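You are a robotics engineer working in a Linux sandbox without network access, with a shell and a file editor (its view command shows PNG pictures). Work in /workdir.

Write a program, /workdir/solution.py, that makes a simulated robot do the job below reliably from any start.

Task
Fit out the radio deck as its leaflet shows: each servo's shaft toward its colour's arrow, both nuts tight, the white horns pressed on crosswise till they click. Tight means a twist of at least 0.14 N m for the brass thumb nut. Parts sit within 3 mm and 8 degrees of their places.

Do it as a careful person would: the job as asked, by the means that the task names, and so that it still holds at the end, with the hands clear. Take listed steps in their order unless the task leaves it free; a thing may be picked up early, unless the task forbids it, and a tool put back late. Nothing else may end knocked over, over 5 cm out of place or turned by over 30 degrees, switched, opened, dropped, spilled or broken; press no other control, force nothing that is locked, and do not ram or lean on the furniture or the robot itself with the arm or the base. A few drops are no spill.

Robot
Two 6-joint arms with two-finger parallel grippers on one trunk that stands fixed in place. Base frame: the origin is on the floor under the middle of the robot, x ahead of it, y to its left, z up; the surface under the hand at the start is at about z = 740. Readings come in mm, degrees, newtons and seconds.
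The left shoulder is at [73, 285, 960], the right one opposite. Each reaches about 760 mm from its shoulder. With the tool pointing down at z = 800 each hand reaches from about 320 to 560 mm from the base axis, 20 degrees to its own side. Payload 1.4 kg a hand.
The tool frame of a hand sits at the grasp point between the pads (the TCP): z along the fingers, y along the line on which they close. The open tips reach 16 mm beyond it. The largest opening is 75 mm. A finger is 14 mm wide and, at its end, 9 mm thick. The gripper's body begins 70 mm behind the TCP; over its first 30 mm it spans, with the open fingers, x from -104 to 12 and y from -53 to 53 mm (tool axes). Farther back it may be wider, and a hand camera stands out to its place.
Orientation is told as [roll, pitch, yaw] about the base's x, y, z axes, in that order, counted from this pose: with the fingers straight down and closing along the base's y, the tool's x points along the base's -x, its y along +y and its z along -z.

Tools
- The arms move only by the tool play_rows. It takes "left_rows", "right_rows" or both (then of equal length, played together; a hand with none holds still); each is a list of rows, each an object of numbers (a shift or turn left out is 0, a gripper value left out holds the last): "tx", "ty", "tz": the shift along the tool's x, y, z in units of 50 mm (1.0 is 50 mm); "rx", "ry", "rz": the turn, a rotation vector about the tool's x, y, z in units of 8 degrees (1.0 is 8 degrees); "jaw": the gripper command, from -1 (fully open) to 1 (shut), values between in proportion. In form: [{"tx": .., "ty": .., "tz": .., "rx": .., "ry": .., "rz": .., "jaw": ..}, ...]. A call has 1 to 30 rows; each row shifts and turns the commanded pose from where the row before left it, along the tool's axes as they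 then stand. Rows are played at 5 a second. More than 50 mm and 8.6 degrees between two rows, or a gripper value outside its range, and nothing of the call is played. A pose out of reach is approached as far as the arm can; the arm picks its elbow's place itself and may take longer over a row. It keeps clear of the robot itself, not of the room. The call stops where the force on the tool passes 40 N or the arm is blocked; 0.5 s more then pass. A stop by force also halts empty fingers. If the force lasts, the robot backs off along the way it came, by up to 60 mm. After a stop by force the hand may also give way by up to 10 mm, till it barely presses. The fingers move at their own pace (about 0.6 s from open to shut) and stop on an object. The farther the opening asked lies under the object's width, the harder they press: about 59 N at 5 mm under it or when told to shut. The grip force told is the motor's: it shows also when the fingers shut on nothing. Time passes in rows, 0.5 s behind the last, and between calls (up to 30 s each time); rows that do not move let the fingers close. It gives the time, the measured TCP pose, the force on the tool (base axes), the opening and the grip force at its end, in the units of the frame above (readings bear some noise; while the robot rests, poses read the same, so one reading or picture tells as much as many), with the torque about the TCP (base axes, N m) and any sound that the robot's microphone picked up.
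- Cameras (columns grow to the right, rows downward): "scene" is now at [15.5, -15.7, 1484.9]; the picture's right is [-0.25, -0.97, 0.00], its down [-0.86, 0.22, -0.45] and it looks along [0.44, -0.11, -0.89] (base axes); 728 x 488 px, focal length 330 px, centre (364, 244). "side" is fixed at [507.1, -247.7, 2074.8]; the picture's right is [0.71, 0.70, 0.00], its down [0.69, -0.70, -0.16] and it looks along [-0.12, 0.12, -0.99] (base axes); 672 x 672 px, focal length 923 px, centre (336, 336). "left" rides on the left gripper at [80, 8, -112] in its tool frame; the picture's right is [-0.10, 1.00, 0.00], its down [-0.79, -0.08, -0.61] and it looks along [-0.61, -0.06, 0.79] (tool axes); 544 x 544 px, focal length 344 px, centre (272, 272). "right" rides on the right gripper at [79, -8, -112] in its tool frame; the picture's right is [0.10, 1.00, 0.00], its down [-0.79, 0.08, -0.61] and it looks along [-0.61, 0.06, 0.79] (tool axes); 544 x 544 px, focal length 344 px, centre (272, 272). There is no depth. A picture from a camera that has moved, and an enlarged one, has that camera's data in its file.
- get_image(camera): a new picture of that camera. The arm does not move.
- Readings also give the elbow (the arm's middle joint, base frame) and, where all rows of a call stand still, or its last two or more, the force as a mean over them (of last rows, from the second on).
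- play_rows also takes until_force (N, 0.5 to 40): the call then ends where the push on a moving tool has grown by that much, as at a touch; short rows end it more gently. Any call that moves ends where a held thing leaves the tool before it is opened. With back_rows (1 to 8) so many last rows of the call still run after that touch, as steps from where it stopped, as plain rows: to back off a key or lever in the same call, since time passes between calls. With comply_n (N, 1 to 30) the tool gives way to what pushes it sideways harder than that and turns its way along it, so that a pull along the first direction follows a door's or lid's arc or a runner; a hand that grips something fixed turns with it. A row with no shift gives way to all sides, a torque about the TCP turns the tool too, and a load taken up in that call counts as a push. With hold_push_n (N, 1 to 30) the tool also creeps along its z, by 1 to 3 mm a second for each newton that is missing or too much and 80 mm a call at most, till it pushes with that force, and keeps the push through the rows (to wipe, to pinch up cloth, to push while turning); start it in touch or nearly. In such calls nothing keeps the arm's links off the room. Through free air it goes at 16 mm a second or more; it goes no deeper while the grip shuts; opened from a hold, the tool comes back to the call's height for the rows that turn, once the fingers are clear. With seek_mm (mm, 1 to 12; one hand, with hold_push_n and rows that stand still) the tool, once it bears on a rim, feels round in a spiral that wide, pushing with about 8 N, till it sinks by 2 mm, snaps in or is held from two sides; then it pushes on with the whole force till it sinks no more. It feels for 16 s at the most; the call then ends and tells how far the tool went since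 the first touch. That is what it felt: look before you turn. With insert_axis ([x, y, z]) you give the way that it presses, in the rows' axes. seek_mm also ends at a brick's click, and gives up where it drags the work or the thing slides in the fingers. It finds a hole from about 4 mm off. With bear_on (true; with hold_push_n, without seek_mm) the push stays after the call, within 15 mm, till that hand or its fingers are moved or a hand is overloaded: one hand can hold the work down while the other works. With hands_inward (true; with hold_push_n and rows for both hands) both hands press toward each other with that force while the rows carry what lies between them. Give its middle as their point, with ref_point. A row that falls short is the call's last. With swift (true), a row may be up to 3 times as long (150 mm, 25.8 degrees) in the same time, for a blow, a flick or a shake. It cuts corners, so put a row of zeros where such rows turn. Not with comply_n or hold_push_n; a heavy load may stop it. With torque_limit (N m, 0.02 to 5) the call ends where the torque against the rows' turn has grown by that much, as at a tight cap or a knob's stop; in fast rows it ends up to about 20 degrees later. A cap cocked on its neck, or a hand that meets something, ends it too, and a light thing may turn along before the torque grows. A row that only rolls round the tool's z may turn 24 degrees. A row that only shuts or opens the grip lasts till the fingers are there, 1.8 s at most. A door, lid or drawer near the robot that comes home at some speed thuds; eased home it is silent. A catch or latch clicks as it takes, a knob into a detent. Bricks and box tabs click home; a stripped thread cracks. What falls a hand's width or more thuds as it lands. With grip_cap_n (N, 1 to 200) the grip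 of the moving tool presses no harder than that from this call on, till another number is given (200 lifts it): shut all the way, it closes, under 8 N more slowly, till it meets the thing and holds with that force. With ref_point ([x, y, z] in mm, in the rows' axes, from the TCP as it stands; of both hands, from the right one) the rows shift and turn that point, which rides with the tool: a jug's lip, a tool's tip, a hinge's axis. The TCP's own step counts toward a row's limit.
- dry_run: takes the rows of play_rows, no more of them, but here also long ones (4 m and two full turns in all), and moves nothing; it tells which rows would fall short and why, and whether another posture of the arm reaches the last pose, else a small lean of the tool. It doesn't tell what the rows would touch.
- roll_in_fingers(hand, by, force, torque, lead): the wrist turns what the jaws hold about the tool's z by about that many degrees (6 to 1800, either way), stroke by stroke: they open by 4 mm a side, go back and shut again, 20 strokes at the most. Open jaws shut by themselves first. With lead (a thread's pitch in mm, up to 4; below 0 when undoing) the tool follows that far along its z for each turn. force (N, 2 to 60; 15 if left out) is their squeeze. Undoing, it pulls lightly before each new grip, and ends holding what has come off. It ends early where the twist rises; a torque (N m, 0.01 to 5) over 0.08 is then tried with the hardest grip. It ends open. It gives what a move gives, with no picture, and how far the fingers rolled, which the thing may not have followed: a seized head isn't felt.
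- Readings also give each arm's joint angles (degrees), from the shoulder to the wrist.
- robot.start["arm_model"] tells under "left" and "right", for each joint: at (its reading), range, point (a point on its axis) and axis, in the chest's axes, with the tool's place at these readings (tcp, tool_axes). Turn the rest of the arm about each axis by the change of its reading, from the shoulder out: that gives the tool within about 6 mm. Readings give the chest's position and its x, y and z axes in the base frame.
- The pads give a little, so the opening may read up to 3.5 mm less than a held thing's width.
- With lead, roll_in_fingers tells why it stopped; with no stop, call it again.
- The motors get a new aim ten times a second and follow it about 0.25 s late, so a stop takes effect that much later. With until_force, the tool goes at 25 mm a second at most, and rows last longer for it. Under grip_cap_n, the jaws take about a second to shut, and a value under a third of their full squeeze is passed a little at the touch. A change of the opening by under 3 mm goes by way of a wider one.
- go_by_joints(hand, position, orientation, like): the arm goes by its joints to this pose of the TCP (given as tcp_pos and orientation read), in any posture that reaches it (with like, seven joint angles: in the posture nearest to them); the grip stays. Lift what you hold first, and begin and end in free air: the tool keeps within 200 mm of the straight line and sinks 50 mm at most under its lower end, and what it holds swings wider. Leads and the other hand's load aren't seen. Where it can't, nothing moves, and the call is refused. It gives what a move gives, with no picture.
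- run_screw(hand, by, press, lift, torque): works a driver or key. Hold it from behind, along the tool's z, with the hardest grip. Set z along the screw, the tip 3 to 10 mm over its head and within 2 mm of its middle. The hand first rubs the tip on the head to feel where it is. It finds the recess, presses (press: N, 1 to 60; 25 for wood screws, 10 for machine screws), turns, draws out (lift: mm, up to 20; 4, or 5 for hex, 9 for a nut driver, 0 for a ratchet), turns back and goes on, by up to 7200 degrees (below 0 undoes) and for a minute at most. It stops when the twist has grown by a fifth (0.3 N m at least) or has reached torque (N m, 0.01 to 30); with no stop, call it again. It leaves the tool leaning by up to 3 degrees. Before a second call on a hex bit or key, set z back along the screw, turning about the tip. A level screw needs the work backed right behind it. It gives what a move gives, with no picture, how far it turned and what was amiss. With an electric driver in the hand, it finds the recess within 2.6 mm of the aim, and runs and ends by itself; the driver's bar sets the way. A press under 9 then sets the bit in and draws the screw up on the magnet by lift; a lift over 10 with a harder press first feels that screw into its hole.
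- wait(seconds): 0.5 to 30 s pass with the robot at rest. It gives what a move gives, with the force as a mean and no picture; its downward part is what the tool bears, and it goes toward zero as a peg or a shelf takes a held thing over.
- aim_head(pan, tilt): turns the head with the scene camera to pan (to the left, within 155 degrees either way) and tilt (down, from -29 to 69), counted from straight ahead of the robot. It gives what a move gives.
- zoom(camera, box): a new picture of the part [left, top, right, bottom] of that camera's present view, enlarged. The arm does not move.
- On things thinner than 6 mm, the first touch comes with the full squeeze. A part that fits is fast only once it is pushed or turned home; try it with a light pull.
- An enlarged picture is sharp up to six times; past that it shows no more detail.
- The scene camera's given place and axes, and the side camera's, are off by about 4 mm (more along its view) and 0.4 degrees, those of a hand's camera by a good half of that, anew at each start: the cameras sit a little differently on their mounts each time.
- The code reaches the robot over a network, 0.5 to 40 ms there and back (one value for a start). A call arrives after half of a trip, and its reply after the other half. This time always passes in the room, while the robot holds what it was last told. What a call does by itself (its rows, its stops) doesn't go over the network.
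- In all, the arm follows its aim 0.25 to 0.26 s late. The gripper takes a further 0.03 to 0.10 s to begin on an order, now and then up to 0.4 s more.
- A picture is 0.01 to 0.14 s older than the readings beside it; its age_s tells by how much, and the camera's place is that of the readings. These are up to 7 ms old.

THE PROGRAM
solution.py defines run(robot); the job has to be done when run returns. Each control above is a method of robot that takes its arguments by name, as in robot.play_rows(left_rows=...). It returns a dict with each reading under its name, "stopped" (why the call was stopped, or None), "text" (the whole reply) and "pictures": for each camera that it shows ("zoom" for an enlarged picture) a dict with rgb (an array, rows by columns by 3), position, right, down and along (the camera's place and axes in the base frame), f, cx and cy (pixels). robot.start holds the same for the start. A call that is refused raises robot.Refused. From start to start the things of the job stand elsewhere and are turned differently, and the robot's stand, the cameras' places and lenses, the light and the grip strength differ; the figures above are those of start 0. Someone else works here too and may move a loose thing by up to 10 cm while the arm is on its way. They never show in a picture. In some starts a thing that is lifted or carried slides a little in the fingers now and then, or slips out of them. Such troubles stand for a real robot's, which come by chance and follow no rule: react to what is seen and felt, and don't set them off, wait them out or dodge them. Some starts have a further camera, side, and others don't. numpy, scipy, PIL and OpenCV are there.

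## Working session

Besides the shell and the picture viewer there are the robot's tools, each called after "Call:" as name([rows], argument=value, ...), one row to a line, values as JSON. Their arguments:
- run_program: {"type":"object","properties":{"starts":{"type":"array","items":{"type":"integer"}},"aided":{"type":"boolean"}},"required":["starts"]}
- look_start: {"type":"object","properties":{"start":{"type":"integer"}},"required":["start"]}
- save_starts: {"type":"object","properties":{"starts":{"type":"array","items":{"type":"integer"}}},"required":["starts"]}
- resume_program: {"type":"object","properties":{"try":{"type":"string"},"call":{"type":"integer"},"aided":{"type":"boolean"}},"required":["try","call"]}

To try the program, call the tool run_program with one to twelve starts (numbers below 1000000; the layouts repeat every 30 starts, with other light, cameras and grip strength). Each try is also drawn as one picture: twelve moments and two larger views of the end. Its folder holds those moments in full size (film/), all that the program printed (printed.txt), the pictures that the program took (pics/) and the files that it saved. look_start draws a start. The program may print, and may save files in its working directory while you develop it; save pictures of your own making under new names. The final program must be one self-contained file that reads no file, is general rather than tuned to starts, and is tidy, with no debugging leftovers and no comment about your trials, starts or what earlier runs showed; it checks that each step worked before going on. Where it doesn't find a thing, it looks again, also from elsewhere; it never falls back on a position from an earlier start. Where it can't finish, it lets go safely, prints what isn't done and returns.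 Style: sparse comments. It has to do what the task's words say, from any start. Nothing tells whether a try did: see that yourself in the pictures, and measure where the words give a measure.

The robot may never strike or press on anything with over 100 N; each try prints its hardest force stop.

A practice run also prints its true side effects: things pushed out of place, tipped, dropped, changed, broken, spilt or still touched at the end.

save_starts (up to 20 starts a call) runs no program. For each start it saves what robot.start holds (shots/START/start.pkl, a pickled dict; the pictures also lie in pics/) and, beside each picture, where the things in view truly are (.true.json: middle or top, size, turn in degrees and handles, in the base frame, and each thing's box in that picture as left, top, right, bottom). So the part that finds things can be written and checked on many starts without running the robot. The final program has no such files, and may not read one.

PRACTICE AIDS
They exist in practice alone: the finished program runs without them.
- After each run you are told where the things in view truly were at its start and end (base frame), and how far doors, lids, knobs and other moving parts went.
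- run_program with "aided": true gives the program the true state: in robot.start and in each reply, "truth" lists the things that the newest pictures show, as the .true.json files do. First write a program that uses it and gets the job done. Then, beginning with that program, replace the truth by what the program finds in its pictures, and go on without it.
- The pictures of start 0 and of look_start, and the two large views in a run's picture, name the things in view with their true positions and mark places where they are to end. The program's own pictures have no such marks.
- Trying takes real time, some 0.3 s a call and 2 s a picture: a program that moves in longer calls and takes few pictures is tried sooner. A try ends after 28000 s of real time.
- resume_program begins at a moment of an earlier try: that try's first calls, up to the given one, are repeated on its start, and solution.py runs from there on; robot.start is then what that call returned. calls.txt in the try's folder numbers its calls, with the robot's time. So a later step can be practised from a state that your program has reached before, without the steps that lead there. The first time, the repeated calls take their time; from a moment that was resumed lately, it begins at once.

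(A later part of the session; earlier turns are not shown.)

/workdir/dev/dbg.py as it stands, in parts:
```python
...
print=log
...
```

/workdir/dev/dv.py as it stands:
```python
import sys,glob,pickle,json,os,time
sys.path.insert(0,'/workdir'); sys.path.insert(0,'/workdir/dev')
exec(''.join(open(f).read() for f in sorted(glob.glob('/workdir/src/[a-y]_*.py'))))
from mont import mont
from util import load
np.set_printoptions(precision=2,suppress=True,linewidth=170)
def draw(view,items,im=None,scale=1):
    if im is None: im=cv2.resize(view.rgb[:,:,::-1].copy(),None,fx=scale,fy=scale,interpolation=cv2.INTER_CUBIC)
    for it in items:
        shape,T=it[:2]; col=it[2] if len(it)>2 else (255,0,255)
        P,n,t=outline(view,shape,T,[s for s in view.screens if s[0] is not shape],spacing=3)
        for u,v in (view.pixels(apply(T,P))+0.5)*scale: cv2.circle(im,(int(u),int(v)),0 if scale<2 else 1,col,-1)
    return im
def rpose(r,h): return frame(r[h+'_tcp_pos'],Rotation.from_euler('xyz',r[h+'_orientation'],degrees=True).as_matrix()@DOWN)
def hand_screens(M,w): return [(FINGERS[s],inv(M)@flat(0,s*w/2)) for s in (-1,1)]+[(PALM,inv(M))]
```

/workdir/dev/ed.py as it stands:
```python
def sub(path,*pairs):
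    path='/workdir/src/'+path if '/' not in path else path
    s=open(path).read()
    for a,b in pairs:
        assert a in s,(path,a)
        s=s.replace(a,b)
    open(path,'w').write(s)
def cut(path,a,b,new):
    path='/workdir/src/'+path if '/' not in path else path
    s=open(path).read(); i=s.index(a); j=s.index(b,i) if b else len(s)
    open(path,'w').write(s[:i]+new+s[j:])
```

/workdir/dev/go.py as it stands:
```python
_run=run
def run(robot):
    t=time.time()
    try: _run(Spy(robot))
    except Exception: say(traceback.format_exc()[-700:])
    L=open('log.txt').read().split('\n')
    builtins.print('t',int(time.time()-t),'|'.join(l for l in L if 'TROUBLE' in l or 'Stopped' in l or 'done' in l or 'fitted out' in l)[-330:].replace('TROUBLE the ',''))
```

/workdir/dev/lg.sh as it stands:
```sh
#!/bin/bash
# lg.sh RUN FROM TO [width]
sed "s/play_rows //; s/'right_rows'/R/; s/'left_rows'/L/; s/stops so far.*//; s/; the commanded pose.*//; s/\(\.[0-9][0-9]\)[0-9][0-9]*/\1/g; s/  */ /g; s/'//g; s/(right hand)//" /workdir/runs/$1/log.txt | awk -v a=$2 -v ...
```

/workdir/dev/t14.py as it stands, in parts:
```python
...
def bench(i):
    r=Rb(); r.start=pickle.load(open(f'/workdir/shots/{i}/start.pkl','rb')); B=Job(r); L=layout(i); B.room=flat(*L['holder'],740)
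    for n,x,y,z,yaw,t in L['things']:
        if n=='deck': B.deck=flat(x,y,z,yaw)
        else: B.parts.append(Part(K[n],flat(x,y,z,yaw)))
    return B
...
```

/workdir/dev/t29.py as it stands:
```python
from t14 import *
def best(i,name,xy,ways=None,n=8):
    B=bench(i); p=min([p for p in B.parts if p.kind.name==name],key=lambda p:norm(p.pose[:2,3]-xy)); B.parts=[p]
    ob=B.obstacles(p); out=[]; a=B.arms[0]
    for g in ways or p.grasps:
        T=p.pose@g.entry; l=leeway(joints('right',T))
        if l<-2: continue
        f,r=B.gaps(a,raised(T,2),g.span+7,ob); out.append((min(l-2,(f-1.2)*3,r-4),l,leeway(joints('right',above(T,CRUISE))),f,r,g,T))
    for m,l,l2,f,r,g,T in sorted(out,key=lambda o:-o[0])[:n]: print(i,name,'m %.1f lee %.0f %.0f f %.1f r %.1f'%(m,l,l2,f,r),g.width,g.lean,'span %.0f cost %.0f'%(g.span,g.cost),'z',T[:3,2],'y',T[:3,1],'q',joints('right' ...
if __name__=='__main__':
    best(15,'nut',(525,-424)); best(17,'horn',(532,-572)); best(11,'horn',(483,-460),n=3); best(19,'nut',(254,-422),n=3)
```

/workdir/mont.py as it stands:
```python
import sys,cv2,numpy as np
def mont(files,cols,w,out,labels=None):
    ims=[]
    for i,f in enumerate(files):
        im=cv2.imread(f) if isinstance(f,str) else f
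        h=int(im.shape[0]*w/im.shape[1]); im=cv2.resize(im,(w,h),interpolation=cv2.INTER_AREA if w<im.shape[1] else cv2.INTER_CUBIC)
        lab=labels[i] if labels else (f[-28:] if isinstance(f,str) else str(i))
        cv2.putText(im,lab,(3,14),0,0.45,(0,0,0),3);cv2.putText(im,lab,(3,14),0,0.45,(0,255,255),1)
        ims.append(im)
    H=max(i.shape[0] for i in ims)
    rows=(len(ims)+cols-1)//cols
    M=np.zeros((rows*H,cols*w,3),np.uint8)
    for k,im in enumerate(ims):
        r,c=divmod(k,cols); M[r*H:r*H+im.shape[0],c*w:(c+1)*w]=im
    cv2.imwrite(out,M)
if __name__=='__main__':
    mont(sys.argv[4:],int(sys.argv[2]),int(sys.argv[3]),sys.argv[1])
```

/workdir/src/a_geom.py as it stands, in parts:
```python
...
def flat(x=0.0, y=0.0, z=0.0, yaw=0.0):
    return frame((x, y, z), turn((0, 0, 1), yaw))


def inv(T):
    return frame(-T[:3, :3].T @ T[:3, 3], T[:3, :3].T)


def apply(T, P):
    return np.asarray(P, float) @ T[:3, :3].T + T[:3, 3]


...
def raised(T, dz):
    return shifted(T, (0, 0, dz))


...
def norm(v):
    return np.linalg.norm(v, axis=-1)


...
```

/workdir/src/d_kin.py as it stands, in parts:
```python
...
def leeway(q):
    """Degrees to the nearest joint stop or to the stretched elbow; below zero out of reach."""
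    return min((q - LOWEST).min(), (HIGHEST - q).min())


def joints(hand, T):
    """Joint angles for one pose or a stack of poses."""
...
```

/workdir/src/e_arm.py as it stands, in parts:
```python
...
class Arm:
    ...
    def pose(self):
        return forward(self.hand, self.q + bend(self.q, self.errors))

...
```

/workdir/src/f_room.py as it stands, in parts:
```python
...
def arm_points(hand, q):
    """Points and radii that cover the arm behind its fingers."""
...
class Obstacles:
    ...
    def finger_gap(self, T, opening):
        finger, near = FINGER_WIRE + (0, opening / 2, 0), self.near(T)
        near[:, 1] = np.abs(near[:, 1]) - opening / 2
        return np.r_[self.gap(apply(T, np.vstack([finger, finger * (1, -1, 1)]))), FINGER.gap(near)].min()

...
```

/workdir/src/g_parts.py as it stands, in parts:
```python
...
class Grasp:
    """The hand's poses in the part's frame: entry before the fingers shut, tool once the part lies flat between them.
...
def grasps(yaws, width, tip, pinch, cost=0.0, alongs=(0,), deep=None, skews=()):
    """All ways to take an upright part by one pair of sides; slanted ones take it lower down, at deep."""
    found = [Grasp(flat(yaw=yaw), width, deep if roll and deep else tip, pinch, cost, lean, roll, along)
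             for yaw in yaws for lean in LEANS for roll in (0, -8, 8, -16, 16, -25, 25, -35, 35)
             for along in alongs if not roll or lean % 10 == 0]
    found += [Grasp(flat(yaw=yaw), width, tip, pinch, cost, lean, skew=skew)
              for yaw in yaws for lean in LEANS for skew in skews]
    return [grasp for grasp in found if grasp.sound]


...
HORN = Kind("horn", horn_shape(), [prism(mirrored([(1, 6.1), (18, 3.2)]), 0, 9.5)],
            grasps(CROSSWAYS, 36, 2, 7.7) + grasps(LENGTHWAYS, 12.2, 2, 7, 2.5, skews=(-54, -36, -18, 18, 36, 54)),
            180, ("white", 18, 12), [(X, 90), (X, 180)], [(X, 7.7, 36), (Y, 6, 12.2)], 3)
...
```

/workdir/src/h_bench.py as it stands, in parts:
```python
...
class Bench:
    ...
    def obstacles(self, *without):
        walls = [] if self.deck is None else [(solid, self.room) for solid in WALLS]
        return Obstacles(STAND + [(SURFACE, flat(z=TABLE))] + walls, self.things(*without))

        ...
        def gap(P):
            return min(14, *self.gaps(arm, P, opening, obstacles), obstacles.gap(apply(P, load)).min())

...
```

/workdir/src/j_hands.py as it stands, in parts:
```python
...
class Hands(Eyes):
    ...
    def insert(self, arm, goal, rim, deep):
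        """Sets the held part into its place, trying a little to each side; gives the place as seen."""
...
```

```bash
cd /workdir/dev && cat > t30.py <<'EOF'
from t14 import *
B=bench(17); p=min([p for p in B.parts if p.kind is HORN],key=lambda p:norm(p.pose[:2,3]-(532,-572))); B.parts=[p]; ob=B.obstacles(p)
for g in p.grasps:
    T=raised(p.pose@g.entry,2)
    if g.lean in (50,45,-38) and abs(T[0,1])>0.95 and leeway(joints('right',T))>0 and T[1,2]<0:
        P,r=arm_points('right',joints('right',T)); d=ob.gap(P)-r; k=d.argmin()
        print(g.width,g.lean,round(g.span),T[:3,1],k,len(P),d[k],P[k],apply(inv(T),P[k]),'f',ob.finger_gap(T,g.span+7), 'ymin',(P[:,1]-r).min(), 'zmin',(P[:,2]-r).min())
EOF
python t30.py
```

```text
12.2 -38 20 [-0.96  0.28  0.  ] 14 121 1.5632104291222504 [ 530.01 -426.56  772.16] [-99.  42. -92.] f 3.6921692623371882 ymin -588.374265007317 zmin 742.2120662848471
12.2 45 20 [ 0.96 -0.28  0.  ] 43 121 -12.133540975160258 [ 565.62 -607.13  868.1 ] [-99.  42. -54.] f 4.0 ymin -607.1335409751603 zmin 759.2027957955105
12.2 -38 28 [-1.   -0.03  0.  ] 34 121 2.2120662848471966 [ 569.93 -454.75  742.21] [-99. -42. -54.] f 3.6921692623371882 ymin -585.2486937400184 zmin 742.2120662848472
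12.2 50 20 [ 0.96 -0.28  0.  ] 43 121 -2.046796762826716 [ 568.51 -597.05  869.81] [-99.  42. -54.] f 4.0 ymin -597.0467967628267 zmin 746.665190182625
12.2 45 28 [1.   0.03 0.  ] 75 121 -7.481051180573729 [ 511.6  -417.52  770.52] [  97.  -15. -112.] f 4.0 ymin -597.9569470639657 zmin 759.2027957955106
12.2 50 28 [1.   0.03 0.  ] 71 121 -16.765606307405733 [ 511.12 -403.97  767.23] [  97.  -15. -128.] f 4.0 ymin -587.4701049450209 zmin 746.665190182625
```

```bash
cd /workdir && python - <<'EOF'
import sys; sys.path.insert(0,'dev')
from ed import *
sub('src/g_parts.py',("""Grasp(flat(yaw=yaw), width, tip, pinch, cost, lean, skew=skew)
              for yaw in yaws for lean in LEANS for skew in skews]""","""Grasp(flat(yaw=yaw), width, tip, pinch, cost, lean, 0, along, skew)
              for yaw in yaws for lean in LEANS for skew in skews for along in (0, -5, 5)]"""))
EOF
cd dev; export OMP_NUM_THREADS=1; python t29.py | awk '(NR>8 && NR<12) || NR==17'; python t14.py 17; cd ..; dev/mk.sh dev/dbg.py dev/go.py
```

```text
17 horn m -0.8 lee 7 7 f 3.7 r 3.2 12.2 -35 span 28 cost 12 z [ 0.02 -0.57 -0.82] y [-1.   -0.03  0.  ] q [ -16.   64.   72.   32.   33. -111.]
17 horn m -1.2 lee 11 -12 f 4.0 r 2.8 12.2 50 span 20 cost 13 z [-0.21 -0.74 -0.64] y [ 0.96 -0.28  0.  ] q [-18.  77.  37.  63.  50.  87.]
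17 horn m -1.8 lee 6 6 f 3.7 r 2.2 12.2 -38 span 28 cost 11 z [ 0.02 -0.62 -0.79] y [-1.   -0.03  0.  ] q [ -16.   64.   73.   29.   36. -112.]
11 horn m 7.2 lee 31 26 f 4.0 r 11.2 12.2 45 span 34 cost 14 z [-0.07 -0.7  -0.71] y [ 0.99 -0.1   0.  ] q [-8. 52. 87. 40. 45. 87.]
17 21s yel[dinf r12 40/50*], red[dinf r8 20/0*], hor[dinf r10 12/-15*], hor[dinf rinf ]
```

Call:
run_program(starts=[4,8,11,15,19,23,29,0,5,6,9,17])

```text
start 4: the program ran to its end; ended at 2664 s after 2037 calls; force stops 0; side effects: none; picture: runs/028_start4/film.png
truly, at the start (base frame, mm): plywood deck middle [375.0, -179.0, 781.0], turned 88.0 degrees; red servo middle [583.0, 38.0, 763.0], turned 18.0 degrees; yellow servo middle [377.0, 30.0, 763.0], turned -171.0 degrees; green servo middle [507.0, -187.0, 763.0], turned 31.0 degrees; blue radio battery middle [440.0, -368.0, 752.0], turned 25.0 degrees; grey receiver middle [566.0, -410.0, 752.0], turned 23.0 degrees; black clamp strap middle [555.0, -264.0, 747.0], turned -68.0 degrees; white servo horn middle [498.0, 67.0, 745.0], turned -154.0 degrees; white servo horn middle [556.0, -268.0, 759.0], turned 125.0 degrees; white servo horn middle [578.0, -343.0, 745.0], turned -113.0 degrees; brass thumb nut middle [515.0, -353.0, 745.0], turned -136.0 degrees; brass thumb nut middle [350.0, -346.0, 745.0], turned 71.0 degrees; red nose cone middle [400.0, 240.0, 871.0], turned -90.0 degrees; broken black propeller middle [400.0, 250.0, 843.0], turned -90.0 degrees; horn holder middle [590.0, -100.0, 748.0], turned -90.0 degrees; orange propeller middle [565.0, 230.0, 771.0], turned -90.0 degrees
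truly, at the end (base frame, mm): plywood deck middle [375.0, -178.0, 781.0], turned 88.0 degrees; red servo middle [371.0, -251.0, 781.0], turned 88.0 degrees; yellow servo middle [374.0, -208.0, 781.0], turned -92.0 degrees; green servo middle [375.0, -167.0, 781.0], turned 88.0 degrees; blue radio battery middle [396.0, -110.0, 796.0], turned -92.0 degrees; grey receiver middle [358.0, -110.0, 796.0], turned -92.0 degrees; black clamp strap middle [378.0, -110.0, 815.0], turned -92.0 degrees; white servo horn middle [510.0, -172.0, 745.0], turned -86.0 degrees; white servo horn middle [365.0, -167.0, 804.0], turned 88.0 degrees; white servo horn middle [384.0, -208.0, 804.0], turned -93.0 degrees; brass thumb nut middle [425.0, -112.0, 819.0], turned 91.0 degrees; brass thumb nut middle [329.0, -109.0, 819.0], turned 141.0 degrees
t 2472 BLE the horn is not in the fingers as it was|1536 deck is not where it was|1685 right arm was stopped on its way|1749 horn is not in the fingers as it was|2033 horn could not be brought to hand|2033 Stopped: the horn could not be brought to hand|2037 Not done: horn on the red servo

start 8: the program ran to its end; ended at 1501 s after 975 calls; force stops 0; side effects: none; picture: runs/028_start8/film.png
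truly, at the start (base frame, mm): plywood deck middle [312.0, -142.0, 781.0], turned -92.0 degrees; red servo middle [463.0, -174.0, 763.0], turned -19.0 degrees; yellow servo middle [469.0, -50.0, 763.0], turned -98.0 degrees; green servo middle [361.0, 30.0, 763.0], turned -51.0 degrees; blue radio battery middle [319.0, -339.0, 752.0], turned 73.0 degrees; grey receiver middle [506.0, -368.0, 752.0], turned 89.0 degrees; black clamp strap middle [495.0, -239.0, 747.0], turned -100.0 degrees; white servo horn middle [400.0, -294.0, 745.0], turned -71.0 degrees; white servo horn middle [423.0, -247.0, 746.0], turned 132.0 degrees; white servo horn middle [443.0, 40.0, 745.0], turned -12.0 degrees; brass thumb nut middle [448.0, -314.0, 745.0], turned -11.0 degrees; brass thumb nut middle [418.0, -415.0, 745.0], turned 8.0 degrees; red nose cone middle [350.0, 240.0, 871.0], turned -90.0 degrees; broken black propeller middle [350.0, 250.0, 843.0], turned -90.0 degrees; orange propeller middle [515.0, 230.0, 771.0], turned -90.0 degrees; propeller holder middle [515.0, 230.0, 759.0], turned -90.0 degrees
truly, at the end (base frame, mm): plywood deck middle [313.0, -143.0, 781.0], turned -91.0 degrees; red servo middle [315.0, -71.0, 781.0], turned -92.0 degrees; yellow servo middle [314.0, -113.0, 781.0], turned 89.0 degrees; green servo middle [312.0, -155.0, 781.0], turned -92.0 degrees; blue radio battery middle [292.0, -210.0, 796.0], turned 88.0 degrees; grey receiver middle [330.0, -211.0, 796.0], turned 89.0 degrees; black clamp strap middle [311.0, -211.0, 815.0], turned -91.0 degrees; white servo horn middle [322.0, -155.0, 804.0], turned -92.0 degrees; white servo horn middle [451.0, -151.0, 746.0], turned 162.0 degrees; white servo horn middle [304.0, -112.0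, 804.0], turned -90.0 degrees; brass thumb nut middle [359.0, -212.0, 819.0], turned -136.0 degrees; brass thumb nut middle [263.0, -209.0, 819.0], turned 6.0 degrees; red nose cone middle [350.0, 240.0, 871.0], turned -90.0 degrees
t 1656 it was|877 horn is not where it was|896 horn is not where it was|911 horn is not where it was|930 horn is not where it was|949 horn is not where it was|971 horn is not where it was|971 Stopped: the horn is not where it was|975 Not done: horn on the red servo

start 11: the program ran to its end; ended at 1331 s after 893 calls; force stops 0; side effects: none; picture: runs/028_start11/film.png
truly, at the start (base frame, mm): plywood deck middle [276.0, -30.0, 781.0], turned -93.0 degrees; red servo middle [403.0, 33.0, 763.0], turned 143.0 degrees; yellow servo middle [377.0, -263.0, 763.0], turned 173.0 degrees; green servo middle [244.0, -364.0, 763.0], turned -145.0 degrees; blue radio battery middle [348.0, -343.0, 752.0], turned -32.0 degrees; grey receiver middle [329.0, -458.0, 752.0], turned -33.0 degrees; black clamp strap middle [235.0, -243.0, 747.0], turned -113.0 degrees; white servo horn middle [322.0, -248.0, 745.0], turned -117.0 degrees; white servo horn middle [483.0, -460.0, 745.0], turned 30.0 degrees; white servo horn middle [475.0, -322.0, 745.0], turned 97.0 degrees; brass thumb nut middle [390.0, -199.0, 745.0], turned 110.0 degrees; brass thumb nut middle [433.0, -388.0, 745.0], turned 163.0 degrees; red nose cone middle [300.0, 190.0, 871.0], turned -90.0 degrees; broken black propeller middle [300.0, 200.0, 843.0], turned -90.0 degrees; horn holder middle [490.0, -150.0, 748.0], turned -90.0 degrees; orange propeller middle [465.0, 180.0, 771.0], turned -90.0 degrees
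truly, at the end (base frame, mm): plywood deck middle [276.0, -30.0, 781.0], turned -93.0 degrees; red servo middle [281.0, 42.0, 781.0], turned -93.0 degrees; yellow servo middle [277.0, 0.0, 781.0], turned 86.0 degrees; green servo middle [275.0, -42.0, 781.0], turned -94.0 degrees; blue radio battery middle [254.0, -96.0, 796.0], turned -94.0 degrees; grey receiver middle [291.0, -99.0, 796.0], turned 87.0 degrees; black clamp strap middle [273.0, -99.0, 815.0], turned -93.0 degrees; white servo horn middle [285.0, -43.0, 804.0], turned -94.0 degrees; white servo horn middle [291.0, 41.0, 804.0], turned -93.0 degrees; white servo horn middle [267.0, 0.0, 804.0], turned 87.0 degrees; brass thumb nut middle [320.0, -101.0, 819.0], turned 122.0 degrees; brass thumb nut middle [224.0, -95.0, 819.0], turned 123.0 degrees
t 1471 812 fingers did not close on the horn|817 horn is not where it was|893 The radio deck is fitted out.

start 15: the program ran to its end; ended at 636 s after 432 calls; force stops 0; side effects: none; picture: runs/028_start15/film.png
truly, at the start (base frame, mm): plywood deck middle [307.0, -152.0, 781.0], turned -98.0 degrees; red servo middle [431.0, -153.0, 763.0], turned -94.0 degrees; yellow servo middle [452.0, -51.0, 763.0], turned -90.0 degrees; green servo middle [437.0, -99.0, 763.0], turned -88.0 degrees; blue radio battery middle [321.0, -313.0, 752.0], turned -33.0 degrees; grey receiver middle [242.0, -366.0, 752.0], turned 94.0 degrees; black clamp strap middle [459.0, -319.0, 747.0], turned -29.0 degrees; white servo horn middle [530.0, 48.0, 745.0], turned 78.0 degrees; white servo horn middle [448.0, 17.0, 745.0], turned 3.0 degrees; white servo horn middle [344.0, 96.0, 745.0], turned 162.0 degrees; brass thumb nut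 middle [474.0, -407.0, 745.0], turned 92.0 degrees; brass thumb nut middle [525.0, -424.0, 745.0], turned 165.0 degrees; red nose cone middle [350.0, 240.0, 871.0], turned -90.0 degrees; broken black propeller middle [350.0, 250.0, 843.0], turned -90.0 degrees; orange propeller middle [515.0, 230.0, 771.0], turned -90.0 degrees; horn holder middle [540.0, -100.0, 748.0], turned -90.0 degrees
truly, at the end (base frame, mm): plywood deck middle [307.0, -152.0, 781.0], turned -98.0 degrees; red servo middle [316.0, -80.0, 781.0], turned -98.0 degrees; yellow servo middle [311.0, -121.0, 781.0], turned 82.0 degrees; green servo middle [306.0, -163.0, 781.0], turned -98.0 degrees; blue radio battery middle [280.0, -217.0, 796.0], turned 82.0 degrees; grey receiver middle [318.0, -222.0, 796.0], turned 82.0 degrees; black clamp strap middle [299.0, -218.0, 815.0], turned -98.0 degrees; white servo horn middle [530.0, 48.0, 745.0], turned 78.0 degrees; white servo horn middle [448.0, 17.0, 745.0], turned 3.0 degrees; white servo horn middle [344.0, 96.0, 745.0], turned 162.0 degrees; brass thumb nut middle [346.0, -225.0, 820.0], turned 144.0 degrees; brass thumb nut middle [525.0, -424.0, 745.0], turned 165.0 degrees; red nose cone middle [350.0, 240.0, 871.0], turned -90.0 degrees; broken black propeller middle [350.0, 250.0, 843.0], turned -90.0 degrees
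t 847  be reached|422 nut cannot be reached|424 nut cannot be reached|426 nut cannot be reached|428 nut cannot be reached|428 Stopped: the nut cannot be reached|432 Not done: nut by the receiver, nut by the battery, horn on the green servo, horn on the yellow servo, horn on the red servo

start 19: the program ran to its end; ended at 707 s after 448 calls; force stops 0; side effects: none; picture: runs/028_start19/film.png
truly, at the start (base frame, mm): plywood deck middle [310.0, -126.0, 781.0], turned -80.0 degrees; red servo middle [373.0, -329.0, 763.0], turned -137.0 degrees; yellow servo middle [355.0, 46.0, 763.0], turned 48.0 degrees; green servo middle [452.0, -119.0, 763.0], turned 44.0 degrees; blue radio battery middle [271.0, -354.0, 752.0], turned -120.0 degrees; grey receiver middle [510.0, -362.0, 752.0], turned -130.0 degrees; black clamp strap middle [446.0, -221.0, 747.0], turned -5.0 degrees; white servo horn middle [440.0, 15.0, 745.0], turned 139.0 degrees; white servo horn middle [459.0, -43.0, 745.0], turned 66.0 degrees; white servo horn middle [511.0, -280.0, 745.0], turned 138.0 degrees; brass thumb nut middle [392.0, -405.0, 745.0], turned 99.0 degrees; brass thumb nut middle [254.0, -422.0, 745.0], turned 130.0 degrees; red nose cone middle [350.0, 240.0, 871.0], turned -90.0 degrees; broken black propeller middle [350.0, 250.0, 843.0], turned -90.0 degrees; horn holder middle [540.0, -100.0, 748.0], turned -90.0 degrees; orange propeller middle [515.0, 230.0, 771.0], turned -90.0 degrees
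truly, at the end (base frame, mm): plywood deck middle [310.0, -126.0, 781.0], turned -80.0 degrees; red servo middle [297.0, -55.0, 781.0], turned -79.0 degrees; yellow servo middle [305.0, -97.0, 781.0], turned 100.0 degrees; green servo middle [313.0, -138.0, 781.0], turned -80.0 degrees; blue radio battery middle [304.0, -196.0, 796.0], turned 101.0 degrees; grey receiver middle [342.0, -189.0, 796.0], turned 101.0 degrees; black clamp strap middle [323.0, -192.0, 815.0], turned -80.0 degrees; white servo horn middle [440.0, 15.0, 745.0], turned 139.0 degrees; white servo horn middle [459.0, -43.0, 745.0], turned 66.0 degrees; white servo horn middle [511.0, -280.0, 745.0], turned 138.0 degrees; brass thumb nut middle [370.0, -184.0, 821.0], turned 52.0 degrees; brass thumb nut middle [254.0, -422.0, 745.0], turned 130.0 degrees; red nose cone middle [350.0, 240.0, 871.0], turned -90.0 degrees
t 1026  be reached|438 nut cannot be reached|440 nut cannot be reached|442 nut cannot be reached|444 nut cannot be reached|444 Stopped: the nut cannot be reached|448 Not done: nut by the receiver, nut by the battery, horn on the green servo, horn on the yellow servo, horn on the red servo

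start 23: the program ran to its end; ended at 2536 s after 2431 calls; force stops 0; side effects: none; picture: runs/028_start23/film.png
truly, at the start (base frame, mm): plywood deck middle [245.0, -259.0, 781.0], turned -93.0 degrees; red servo middle [353.0, -93.0, 763.0], turned -169.0 degrees; yellow servo middle [375.0, -386.0, 763.0], turned 168.0 degrees; green servo middle [409.0, -38.0, 763.0], turned -6.0 degrees; grey receiver middle [424.0, -487.0, 752.0], turned 133.0 degrees; black clamp strap middle [392.0, -281.0, 747.0], turned 101.0 degrees; white servo horn middle [397.0, -213.0, 745.0], turned 70.0 degrees; white servo horn middle [365.0, -468.0, 745.0], turned 100.0 degrees; white servo horn middle [420.0, -342.0, 745.0], turned -66.0 degrees; brass thumb nut middle [248.0, -406.0, 745.0], turned -21.0 degrees; brass thumb nut middle [442.0, -422.0, 745.0], turned 94.0 degrees; red nose cone middle [300.0, 140.0, 871.0], turned -90.0 degrees; broken black propeller middle [300.0, 150.0, 843.0], turned -90.0 degrees; orange propeller middle [465.0, 130.0, 771.0], turned -90.0 degrees; propeller holder middle [465.0, 130.0, 759.0], turned -90.0 degrees; horn holder middle [490.0, -200.0, 748.0], turned -90.0 degrees
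truly, at the end (base frame, mm): plywood deck middle [245.0, -259.0, 781.0], turned -92.0 degrees; red servo middle [248.0, -188.0, 781.0], turned -93.0 degrees; yellow servo middle [246.0, -230.0, 781.0], turned 88.0 degrees; green servo middle [245.0, -272.0, 781.0], turned -93.0 degrees; grey receiver middle [260.0, -328.0, 796.0], turned 88.0 degrees; black clamp strap middle [243.0, -327.0, 815.0], turned 87.0 degrees; white servo horn middle [255.0, -272.0, 804.0], turned 88.0 degrees; white servo horn middle [258.0, -188.0, 804.0], turned 86.0 degrees; white servo horn middle [236.0, -229.0, 804.0], turned -93.0 degrees; brass thumb nut middle [194.0, -325.0, 819.0], turned 88.0 degrees
t 2556 152 receiver is not where it was|2431 The radio deck is fitted out.

start 29: the program ran to its end; ended at 2316 s after 1830 calls; force stops 0; side effects: none; picture: runs/028_start29/film.png
truly, at the start (base frame, mm): plywood deck middle [259.0, -176.0, 781.0], turned -93.0 degrees; red servo middle [427.0, -8.0, 763.0], turned 168.0 degrees; yellow servo middle [347.0, 34.0, 763.0], turned -131.0 degrees; green servo middle [425.0, -351.0, 763.0], turned 66.0 degrees; blue radio battery middle [273.0, -371.0, 752.0], turned 5.0 degrees; grey receiver middle [344.0, -354.0, 752.0], turned 39.0 degrees; black clamp strap middle [445.0, -253.0, 747.0], turned -108.0 degrees; white servo horn middle [500.0, 36.0, 745.0], turned -28.0 degrees; white servo horn middle [496.0, -240.0, 745.0], turned -37.0 degrees; white servo horn middle [368.0, -231.0, 745.0], turned -26.0 degrees; brass thumb nut middle [226.0, -326.0, 745.0], turned 173.0 degrees; brass thumb nut middle [381.0, -143.0, 745.0], turned 132.0 degrees; red nose cone middle [300.0,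 240.0, 871.0], turned -90.0 degrees; broken black propeller middle [300.0, 250.0, 843.0], turned -90.0 degrees; horn holder middle [490.0, -100.0, 748.0], turned -90.0 degrees; orange propeller middle [465.0, 230.0, 771.0], turned -90.0 degrees
truly, at the end (base frame, mm): plywood deck middle [259.0, -177.0, 781.0], turned -93.0 degrees; red servo middle [263.0, -105.0, 781.0], turned -92.0 degrees; yellow servo middle [260.0, -146.0, 781.0], turned 87.0 degrees; green servo middle [259.0, -189.0, 781.0], turned -93.0 degrees; blue radio battery middle [237.0, -244.0, 796.0], turned -93.0 degrees; grey receiver middle [275.0, -245.0, 796.0], turned -92.0 degrees; black clamp strap middle [256.0, -245.0, 815.0], turned -93.0 degrees; white servo horn middle [417.0, -158.0, 745.0], turned 5.0 degrees; white servo horn middle [250.0, -146.0, 804.0], turned -92.0 degrees; white servo horn middle [269.0, -189.0, 804.0], turned -92.0 degrees; brass thumb nut middle [208.0, -242.0, 819.0], turned 53.0 degrees; brass thumb nut middle [304.0, -247.0, 819.0], turned -142.0 degrees; red nose cone middle [300.0, 240.0, 871.0], turned -90.0 degrees; broken black propeller middle [300.0, 250.0, 843.0], turned -90.0 degrees
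t 2174  the fingers as it was|1711 horn is not in the fingers as it was|1746 horn is not in the fingers as it was|1780 horn is not in the fingers as it was|1817 horn is not in the fingers as it was|1817 Stopped: the horn is not in the fingers as it was|1830 Not done: horn on the red servo

start 0: the program ran to its end; ended at 1176 s after 836 calls; force stops 0; side effects: none; picture: runs/028_start0/film.png
truly, at the start (base frame, mm): plywood deck middle [300.0, -43.0, 781.0], turned 91.0 degrees; red servo middle [420.0, -208.0, 763.0], turned -118.0 degrees; yellow servo middle [465.0, 100.0, 763.0], turned -3.0 degrees; green servo middle [437.0, -119.0, 763.0], turned 1.0 degrees; blue radio battery middle [293.0, -344.0, 752.0], turned 121.0 degrees; grey receiver middle [318.0, -258.0, 752.0], turned -69.0 degrees; black clamp strap middle [495.0, -284.0, 747.0], turned -102.0 degrees; white servo horn middle [484.0, -16.0, 745.0], turned 77.0 degrees; white servo horn middle [542.0, -172.0, 757.0], turned 113.0 degrees; white servo horn middle [405.0, -293.0, 745.0], turned -154.0 degrees; brass thumb nut middle [504.0, -370.0, 745.0], turned 162.0 degrees; brass thumb nut middle [433.0, -359.0, 745.0], turned 64.0 degrees; red nose cone middle [350.0, 240.0, 871.0], turned -90.0 degrees; broken black propeller middle [350.0, 250.0, 843.0], turned -90.0 degrees; horn holder middle [540.0, -100.0, 748.0], turned -90.0 degrees; orange propeller middle [515.0, 230.0, 771.0], turned -90.0 degrees
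truly, at the end (base frame, mm): plywood deck middle [300.0, -43.0, 781.0], turned 91.0 degrees; red servo middle [301.0, -115.0, 781.0], turned 90.0 degrees; yellow servo middle [301.0, -73.0, 781.0], turned -89.0 degrees; green servo middle [301.0, -31.0, 781.0], turned 91.0 degrees; blue radio battery middle [318.0, 25.0, 796.0], turned 91.0 degrees; grey receiver middle [280.0, 25.0, 796.0], turned -89.0 degrees; black clamp strap middle [299.0, 26.0, 815.0], turned -89.0 degrees; white servo horn middle [311.0, -73.0, 804.0], turned 92.0 degrees; white servo horn middle [291.0, -115.0, 804.0], turned 91.0 degrees; white servo horn middle [291.0, -31.0, 804.0], turned 92.0 degrees; brass thumb nut middle [251.0, 24.0, 819.0], turned -65.0 degrees; brass thumb nut middle [347.0, 25.0, 819.0], turned -44.0 degrees; red nose cone middle [350.0, 240.0, 871.0], turned -90.0 degrees
t 1172 342 nut is not where it was|760 fingers do not get down beside the horn|800 fingers do not get down beside the horn|836 The radio deck is fitted out.

start 5: the program ran to its end; ended at 527 s after 277 calls; force stops 0; side effects: none; picture: runs/028_start5/film.png
truly, at the start (base frame, mm): plywood deck middle [410.0, -172.0, 781.0], turned -97.0 degrees; red servo middle [602.0, 43.0, 763.0], turned 90.0 degrees; yellow servo middle [447.0, 14.0, 763.0], turned 155.0 degrees; green servo middle [536.0, -45.0, 763.0], turned -170.0 degrees; blue radio battery middle [489.0, -339.0, 752.0], turned -31.0 degrees; grey receiver middle [562.0, -371.0, 752.0], turned -111.0 degrees; black clamp strap middle [566.0, -194.0, 747.0], turned -31.0 degrees; white servo horn middle [540.0, -157.0, 745.0], turned -60.0 degrees; white servo horn middle [639.0, -315.0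, 745.0], turned -34.0 degrees; white servo horn middle [525.0, 43.0, 745.0], turned -139.0 degrees; brass thumb nut middle [356.0, -384.0, 745.0], turned 89.0 degrees; brass thumb nut middle [510.0, -407.0, 745.0], turned -71.0 degrees; red nose cone middle [450.0, 240.0, 871.0], turned -90.0 degrees; broken black propeller middle [450.0, 250.0, 843.0], turned -90.0 degrees; horn holder middle [640.0, -100.0, 748.0], turned -90.0 degrees; orange propeller middle [615.0, 230.0, 771.0], turned -90.0 degrees
truly, at the end (base frame, mm): plywood deck middle [410.0, -172.0, 781.0], turned -97.0 degrees; red servo middle [602.0, 43.0, 763.0], turned 90.0 degrees; yellow servo middle [414.0, -142.0, 781.0], turned 83.0 degrees; green servo middle [409.0, -185.0, 781.0], turned -98.0 degrees; blue radio battery middle [489.0, -339.0, 752.0], turned -31.0 degrees; grey receiver middle [562.0, -371.0, 752.0], turned -111.0 degrees; black clamp strap middle [566.0, -194.0, 747.0], turned -31.0 degrees; white servo horn middle [540.0, -157.0, 745.0], turned -60.0 degrees; white servo horn middle [639.0, -315.0, 745.0], turned -34.0 degrees; white servo horn middle [525.0, 43.0, 745.0], turned -139.0 degrees; brass thumb nut middle [356.0, -384.0, 745.0], turned 89.0 degrees; brass thumb nut middle [510.0, -407.0, 745.0], turned -71.0 degrees
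t 946  servo is not where it was|259 red servo is not where it was|273 red servo is not where it was|273 Stopped: the red servo is not where it was|277 Not done: red servo, receiver, battery, strap, nut by the receiver, nut by the battery, horn on the green servo, horn on the yellow servo, horn on the red servo

start 6: the program ran to its end; ended at 1406 s after 892 calls; force stops 0; side effects: none; picture: runs/028_start6/film.png
truly, at the start (base frame, mm): plywood deck middle [425.0, -170.0, 781.0], turned -90.0 degrees; red servo middle [462.0, 75.0, 763.0], turned -164.0 degrees; yellow servo middle [498.0, -14.0, 763.0], turned 73.0 degrees; green servo middle [613.0, 45.0, 763.0], turned 137.0 degrees; blue radio battery middle [320.0, -188.0, 752.0], turned -76.0 degrees; grey receiver middle [636.0, -392.0, 752.0], turned -140.0 degrees; black clamp strap middle [574.0, -236.0, 747.0], turned -82.0 degrees; white servo horn middle [563.0, -112.0, 745.0], turned 1.0 degrees; white servo horn middle [524.0, -242.0, 751.0], turned 90.0 degrees; white servo horn middle [523.0, -296.0, 745.0], turned -141.0 degrees; brass thumb nut middle [569.0, -394.0, 745.0], turned 29.0 degrees; brass thumb nut middle [453.0, -324.0, 745.0], turned -75.0 degrees; red nose cone middle [450.0, 240.0, 871.0], turned -90.0 degrees; broken black propeller middle [450.0, 250.0, 843.0], turned -90.0 degrees; orange propeller middle [615.0, 230.0, 771.0], turned -90.0 degrees; propeller holder middle [615.0, 230.0, 759.0], turned -90.0 degrees
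truly, at the end (base frame, mm): plywood deck middle [425.0, -170.0, 781.0], turned -90.0 degrees; red servo middle [426.0, -98.0, 781.0], turned -90.0 degrees; yellow servo middle [425.0, -140.0, 781.0], turned 90.0 degrees; green servo middle [425.0, -182.0, 781.0], turned -90.0 degrees; blue radio battery middle [407.0, -239.0, 796.0], turned -90.0 degrees; grey receiver middle [444.0, -238.0, 796.0], turned -90.0 degrees; black clamp strap middle [425.0, -238.0, 815.0], turned -90.0 degrees; white servo horn middle [563.0, -112.0, 745.0], turned 1.0 degrees; white servo horn middle [415.0, 7.0, 745.0], turned -150.0 degrees; white servo horn middle [523.0, -296.0, 745.0], turned -141.0 degrees; brass thumb nut middle [473.0, -238.0, 820.0], turned -1.0 degrees; brass thumb nut middle [371.0, -257.0, 794.0], turned 9.0 degrees
t 1606 e battery|880 fingers did not close on the nut by the battery|888 fingers did not close on the nut by the battery|888 Stopped: the fingers did not close on the nut by the battery|892 Not done: nut by the receiver, nut by the battery, horn on the green servo, horn on the yellow servo, horn on the red servo

start 9: the program ran to its end; ended at 1079 s after 726 calls; force stops 0; side effects: none; picture: runs/028_start9/film.png
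truly, at the start (base frame, mm): plywood deck middle [278.0, -178.0, 781.0], turned 80.0 degrees; red servo middle [417.0, -194.0, 763.0], turned -99.0 degrees; yellow servo middle [410.0, -103.0, 763.0], turned 7.0 degrees; green servo middle [406.0, -43.0, 763.0], turned 105.0 degrees; blue radio battery middle [496.0, -390.0, 752.0], turned -53.0 degrees; grey receiver middle [347.0, -350.0, 752.0], turned 5.0 degrees; black clamp strap middle [445.0, -310.0, 747.0], turned -87.0 degrees; white servo horn middle [419.0, -275.0, 745.0], turned 25.0 degrees; white servo horn middle [412.0, -374.0, 745.0], turned -20.0 degrees; white servo horn middle [497.0, -234.0, 757.0], turned 11.0 degrees; brass thumb nut middle [410.0, -421.0, 745.0], turned -117.0 degrees; brass thumb nut middle [281.0, -402.0, 745.0], turned -43.0 degrees; red nose cone middle [300.0, 190.0, 871.0], turned -90.0 degrees; broken black propeller middle [300.0, 200.0, 843.0], turned -90.0 degrees; horn holder middle [490.0, -150.0, 748.0], turned -90.0 degrees; orange propeller middle [465.0, 180.0, 771.0], turned -90.0 degrees
truly, at the end (base frame, mm): plywood deck middle [278.0, -178.0, 781.0], turned 80.0 degrees; red servo middle [266.0, -249.0, 781.0], turned 80.0 degrees; yellow servo middle [273.0, -207.0, 781.0], turned -100.0 degrees; green servo middle [280.0, -166.0, 781.0], turned 80.0 degrees; blue radio battery middle [308.0, -114.0, 796.0], turned -101.0 degrees; grey receiver middle [271.0, -107.0, 796.0], turned -100.0 degrees; black clamp strap middle [289.0, -110.0, 815.0], turned -100.0 degrees; white servo horn middle [256.0, -247.0, 804.0], turned -99.0 degrees; white servo horn middle [271.0, -165.0, 804.0], turned -100.0 degrees; white servo horn middle [283.0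, -209.0, 804.0], turned -99.0 degrees; brass thumb nut middle [337.0, -119.0, 819.0], turned 122.0 degrees; brass thumb nut middle [242.0, -103.0, 819.0], turned 147.0 degrees; red nose cone middle [300.0, 190.0, 871.0], turned -90.0 degrees
t 1179 210 strap is not where it was|726 The radio deck is fitted out.

start 17: the program ran to its end; ended at 1307 s after 856 calls; force stops 0; side effects: none; picture: runs/028_start17/film.png
truly, at the start (base frame, mm): plywood deck middle [475.0, -320.0, 781.0], turned -90.0 degrees; red servo middle [648.0, -490.0, 763.0], turned 145.0 degrees; yellow servo middle [689.0, -97.0, 763.0], turned -122.0 degrees; green servo middle [370.0, -393.0, 763.0], turned -174.0 degrees; blue radio battery middle [423.0, -488.0, 752.0], turned 95.0 degrees; grey receiver middle [527.0, -487.0, 752.0], turned 127.0 degrees; black clamp strap middle [480.0, -69.0, 747.0], turned 159.0 degrees; white servo horn middle [614.0, -226.0, 745.0], turned -87.0 degrees; white servo horn middle [590.0, -298.0, 745.0], turned -56.0 degrees; white servo horn middle [532.0, -572.0, 745.0], turned -124.0 degrees; brass thumb nut middle [673.0, -414.0, 745.0], turned -103.0 degrees; brass thumb nut middle [600.0, -404.0, 745.0], turned 92.0 degrees; red nose cone middle [500.0, 90.0, 871.0], turned -90.0 degrees; broken black propeller middle [500.0, 100.0, 843.0], turned -90.0 degrees
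truly, at the end (base frame, mm): plywood deck middle [475.0, -320.0, 781.0], turned -90.0 degrees; red servo middle [476.0, -248.0, 781.0], turned -90.0 degrees; yellow servo middle [476.0, -290.0, 781.0], turned 89.0 degrees; green servo middle [476.0, -332.0, 781.0], turned -90.0 degrees; blue radio battery middle [457.0, -388.0, 796.0], turned 90.0 degrees; grey receiver middle [494.0, -389.0, 796.0], turned 90.0 degrees; black clamp strap middle [474.0, -389.0, 815.0], turned 90.0 degrees; white servo horn middle [486.0, -332.0, 804.0], turned -88.0 degrees; white servo horn middle [466.0, -290.0, 804.0], turned -89.0 degrees; white servo horn middle [532.0, -572.0, 745.0], turned -124.0 degrees; brass thumb nut middle [427.0, -388.0, 819.0], turned 62.0 degrees; brass thumb nut middle [523.0, -388.0, 819.0], turned -159.0 degrees
t 1417 rn cannot be reached|842 horn cannot be reached|844 horn cannot be reached|846 horn cannot be reached|848 horn cannot be reached|850 horn cannot be reached|852 horn cannot be reached|852 Stopped: the horn cannot be reached|856 Not done: horn on the red servo
```

```bash
cd /workdir; for s in 5 6; do echo "#### $s"; grep "== \|TROUBLE" runs/028_start$s/log.txt | sed 's/np.float64//; s/\(\.[0-9]\)[0-9][0-9]*/\1/g; s/  */ /g' | cut -c1-170 | head -${N:-42}; done
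```

```text
#### 5
52 == room [649.3 -93.9 740. 0. 0. 0. ] [ 415. -168.8 740. -0. -0. -96.8] [-0.1 0.4 0.1 -1.1 -1.7 -2. -0.3 -0.2 0.2 0.3]
52 == plan green servo 6.2 ('right', 40, 25, (54.0)) [ 541.6 -41.6 740. -0. -0. -170.1]
52 == by relay 2.6
52 == relay green servo right 20 0 False [ 541.6 -41.6 740. -0. -0. -170.1] [352.7 24.6 740. 0. 0. 0. ]
78 == plan green servo 0.1 ('right', 20, 0, (34.0)) [353.2 24.8 740. 0. 0. 0. ]
105 == plan yellow servo 1.8 ('right', 20, 15, (34.0)) [451. 21.9 740. -0. -0. 155.3]
138 == plan red servo inf [] [608. 51.5 740. -0. -0. 90.9]
138 == by relay 8.7
138 == relay red servo right 20 50 True [608. 51.5 740. -0. -0. 90.9] [412.7 24.6 740. 0. 0. 60. ]
143 TROUBLE the red servo is not where it was
152 == plan red servo inf [] [608.1 53.2 740. -0. -0. 90.7]
152 == by relay 8.7
152 == relay red servo right 20 50 True [608.1 53.2 740. -0. -0. 90.7] [412.7 24.6 740. 0. 0. 60. ]
157 TROUBLE the red servo is not where it was
167 == plan red servo inf [] [608.4 52.9 740. -0. -0. 90.7]
167 == by relay 8.7
167 == relay red servo right 20 50 True [608.4 52.9 740. -0. -0. 90.7] [412.7 24.6 740. 0. 0. 60. ]
172 TROUBLE the red servo is not where it was
182 == plan red servo inf [] [608.2 53.1 740. -0. -0. 90.7]
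182 == by relay 8.7
182 == relay red servo right 20 50 True [608.2 53.1 740. -0. -0. 90.7] [412.7 24.6 740. 0. 0. 60. ]
187 TROUBLE the red servo is not where it was
196 == plan red servo inf [] [608.2 53. 740. -0. -0. 90.7]
196 == by relay 8.7
196 == relay red servo right 20 50 True [608.2 53. 740. -0. -0. 90.7] [412.7 24.6 740. 0. 0. 60. ]
201 TROUBLE the red servo is not where it was
210 == plan red servo inf [] [608.6 52.9 740. -0. -0. 90.7]
210 == by relay 8.7
210 == relay red servo right 20 50 True [608.6 52.9 740. -0. -0. 90.7] [412.7 24.6 740. 0. 0. 60. ]
215 TROUBLE the red servo is not where it was
225 == plan red servo inf [] [608.6 52.9 740. -0. -0. 90.7]
225 == by relay 8.7
225 == relay red servo right 20 50 True [608.6 52.9 740. -0. -0. 90.7] [412.7 24.6 740. 0. 0. 60. ]
231 TROUBLE the red servo is not where it was
240 == plan red servo inf [] [608.6 53.2 740. -0. -0. 90.7]
240 == by relay 8.7
240 == relay red servo right 20 50 True [608.6 53.2 740. -0. -0. 90.7] [412.7 24.6 740. 0. 0. 60. ]
245 TROUBLE the red servo is not where it was
254 == plan red servo inf [] [608.5 52.8 740. -0. -0. 90.7]
254 == by relay 8.7
254 == relay red servo right 20 50 True [608.5 52.8 740. -0. -0. 90.7] [412.7 24.6 740. 0. 0. 60. ]
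259 TROUBLE the red servo is not where it was
#### 6
96 == room [648.9 -93.7 740. 0. 0. 0. ] [ 430. -165.8 740. 0. 0. -89.4] [-0.2 -0.3 0.1 -1.3 -1.6 -0.8 0.3 -0. 0.2 0.3]
96 == plan green servo inf [] [619.4 53.9 740. -0. -0. 136.6]
96 == by relay 10.7
96 == relay green servo right 20 45 False [619.4 53.9 740. -0. -0. 136.6] [397.4 24.7 740. 0. 0. 60. ]
123 == plan green servo 0.1 ('right', 20, 0, (34.0)) [400.5 25.2 740. 0. 0. 59.5]
154 == plan yellow servo 2.9 ('right', 20, 20, (34.0)) [502.5 -6.9 740. 0. -0. 73.7]
194 == plan red servo 6.1 ('right', 40, 25, (54.0)) [ 465.6 82.4 740. 0. 0. -163.4]
194 == by relay 2.9
194 == relay red servo right 20 -20 True [ 465.6 82.4 740. 0. 0. -163.4] [ 427.4 24.7 740. -0. -0. -150. ]
221 == plan red servo 0.2 ('right', 20, 0, (34.0)) [ 427.5 26.2 740. -0. -0. -149.7]
246 == plan receiver 16.2 ('right', 48, 45, (62.0)) [ 640.5 -386.6 740. -0. 0. 40.2]
246 == by relay 16.8
273 == plan battery 2.1 ('right', 48, 15, (62.0)) [ 325.9 -186.3 740. 0. -0. -75.9]
303 == plan strap 3.1 ('right', 16, 15, (30.0)) [ 579. -232.3 740. -0. 0. -81.6]
303 == relay horn right 36 5 True [ 532.8 -238.3 740. -0. 0. -89.1] [417.2 14.6 740. 0. 0. 30. ]
330 == plan strap 3.1 ('right', 16, 15, (30.0)) [ 578.9 -232.7 740. -0. -0. -81.8]
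365 == plan nut 0.0 ('right', 21.4, 0, (35.4)) [ 459.8 -321.7 740. 0. 0. 6.4]
396 == strokes right 31 180.0
405 TROUBLE the fingers did not close on the nut by the receiver
420 == plan nut 8.9 ('right', 21.4, 45, (35.4)) [ 575.2 -391.9 740. 0. -0. 16.6]
420 == by relay 6.5
420 == relay nut right 21.4 20 False [ 575.2 -391.9 740. 0. -0. 16.6] [334.9 7.3 740. 0. 0. 0. ]
447 == plan nut 0.0 ('right', 21.4, 0, (35.4)) [336.4 7.9 740. 0. 0. -0.1]
476 == strokes right 31 180.0
560 == plan nut inf [] [ 527. -229.1 753.5 71.4 107.5 84.7]
560 == by relay 34.0
560 == relay nut right 21.4 5 True [ 527. -229.1 753.5 71.4 107.5 84.7] [ 554.9 -173. 751.5 78.6 70. 76.7]
563 TROUBLE there is less room at the nut than it seemed
565 == plan nut inf [] [ 526.8 -227.3 754. 78.4 108.1 77.8]
565 == by relay 37.1
565 == relay nut right 21.4 5 True [ 526.8 -227.3 754. 78.4 108.1 77.8] [ 557.7 -177.3 750.8 36.2 114.3 118.9]
568 TROUBLE there is less room at the nut than it seemed
570 == plan nut inf [] [ 527.2 -226.6 754.2 83.8 105.1 72.6]
570 == by relay 39.8
570 == relay nut right 21.4 5 True [ 527.2 -226.6 754.2 83.8 105.1 72.6] [ 557.7 -177.3 751.3 36.4 117.3 116.1]
583 TROUBLE the nut is not in the fingers as it was
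602 == plan nut inf [] [ 411.2 -339.2 742. 1.3 10.2 -4.7]
602 == by relay 5.8
602 == relay nut right 21.4 -10 True [ 411.2 -339.2 742. 1.3 10.2 -4.7] [ 559.8 -217.8 741.8 0.2 1.1 120.1]
634 == plan nut 0.0 ('right', 21.4, 0, (35.4)) [ 560.9 -217.1 740. 0. 0. 120.3]
749 == strokes right 32 180.0
840 TROUBLE the fingers did not close on the nut by the battery
```

```bash
cd /workdir && dev/lg.sh 028_start5 138 144 200; ls runs/028_start5/dbg | grep -v r | sed -n '20,40p' | tr '\n' ' '; echo; dev/lg.sh 028_start6 383 406 200;  python mont.py tmp/m.png 4 400 runs/028_start5/dbg/143.jpg runs/028_start5/dbg/141.jpg $(ls runs/028_start6/dbg/{39,40}[0-9].jpg | head -6)
```

```text
138 sight deck 1.00 [-0.2 -0.2 0.6 0.2 0.1 -0.3]
138 sight yellow servo 0.93 [ 0.6 -1.2 0.3 -0.7 -0.4 0.3]
138 fitted yellow servo 0.92 [ 0.6 -1.2 0.3 -0.7 -0.4 0.3]
138 == plan red servo inf [] [608. 51.5 740. -0. -0. 90.9]
138 == by relay 8.79
138 == relay red servo right 20 50 True [608. 51.5 740. -0. -0. 90.9] [412.7 24.6 740. 0. 0. 60. ]
141 sight red servo 0.89 [-0.4 1.3 7.7 -1.1 -0.2 -1. ]
143 sight red servo 0.42 [ 0.5 1.2 2.6 -0.7 -0.2 1.9]
143 TROUBLE the red servo is not where it was
040.jpg 041.jpg 042.jpg 043.jpg 044.jpg 045.jpg 046.jpg 049.jpg 050.jpg 051.jpg 052.jpg 055.jpg 057.jpg 063.jpg 067.jpg 081.jpg 083.jpg 090.jpg 093.jpg 105.jpg 108.jpg 
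384 sight nut 0.91 [-0. -0. -0. -0. 0.5 0. ]
384 sight deck 0.94 [ 2.2 -1.1 -0.1 -0.5 -0.5 -0.3]
384 miss [ 1. 1. -0.6 0.1 0.6 -0.1]
384 enter [ 1. 1. 11.4 0.1 0.6 -0.1] [0. 1.8 1.4]
385 enter [0.8 1.1 9.5 0. 0.5 0. ] [-0.2 1.1 3.3]
386 enter [ 0.5 1.3 9.8 -0.1 0.6 0.1] [-0.3 0.3 3. ]
387 enter [-1.5 1.8 7.9 -0.1 0.7 0.1] [ 1.6 -0.4 4.9]
388 enter [-0.8 0.8 6.6 -0.1 0.3 0. ] [ 1.7 -0.3 -1.4]
389 enter [-0.9 0.3 6.6 -0.1 0.1 0. ] [ 2.1 -0.1 -2.7]
390 enter [-0.9 0.8 6.4 -0.1 0.1 0. ] [ 2.6 -0.7 -3.7]
392 {R: 23, torque_limit: 0.3} [476.6, -236.2, 837.5] [0.6, -2.5, -104.7] F [0.7, 0.6, 3.9] T [0.01, -0.02, 0.02] w 20.3 51.9
396 == strokes right 31 180.0
400 sight deck 0.93 [ 0.3 0. 0.3 0.1 -0.3 0.1]
400 sight nut 0.18 [ 0.1 -0.1 -0.5 0.3 -0.2 0. ]
400 fitted nut by the receiver 0.17 [ 0.1 -0.1 4.5 0.3 -0.2 0. ]
405 {R: 1, grip_cap_n: 40} [474.8, -237.4, 838.9] [1.6, 1.2, 119.5] F [1.5, 0.3, 0.9] T [-0.04, 0.02, 0.02] w 0.1 0.2
405 TROUBLE the fingers did not close on the nut by the receiverls: cannot access 'runs/028_start6/dbg/39[0-9].jpg': No such file or directory
```

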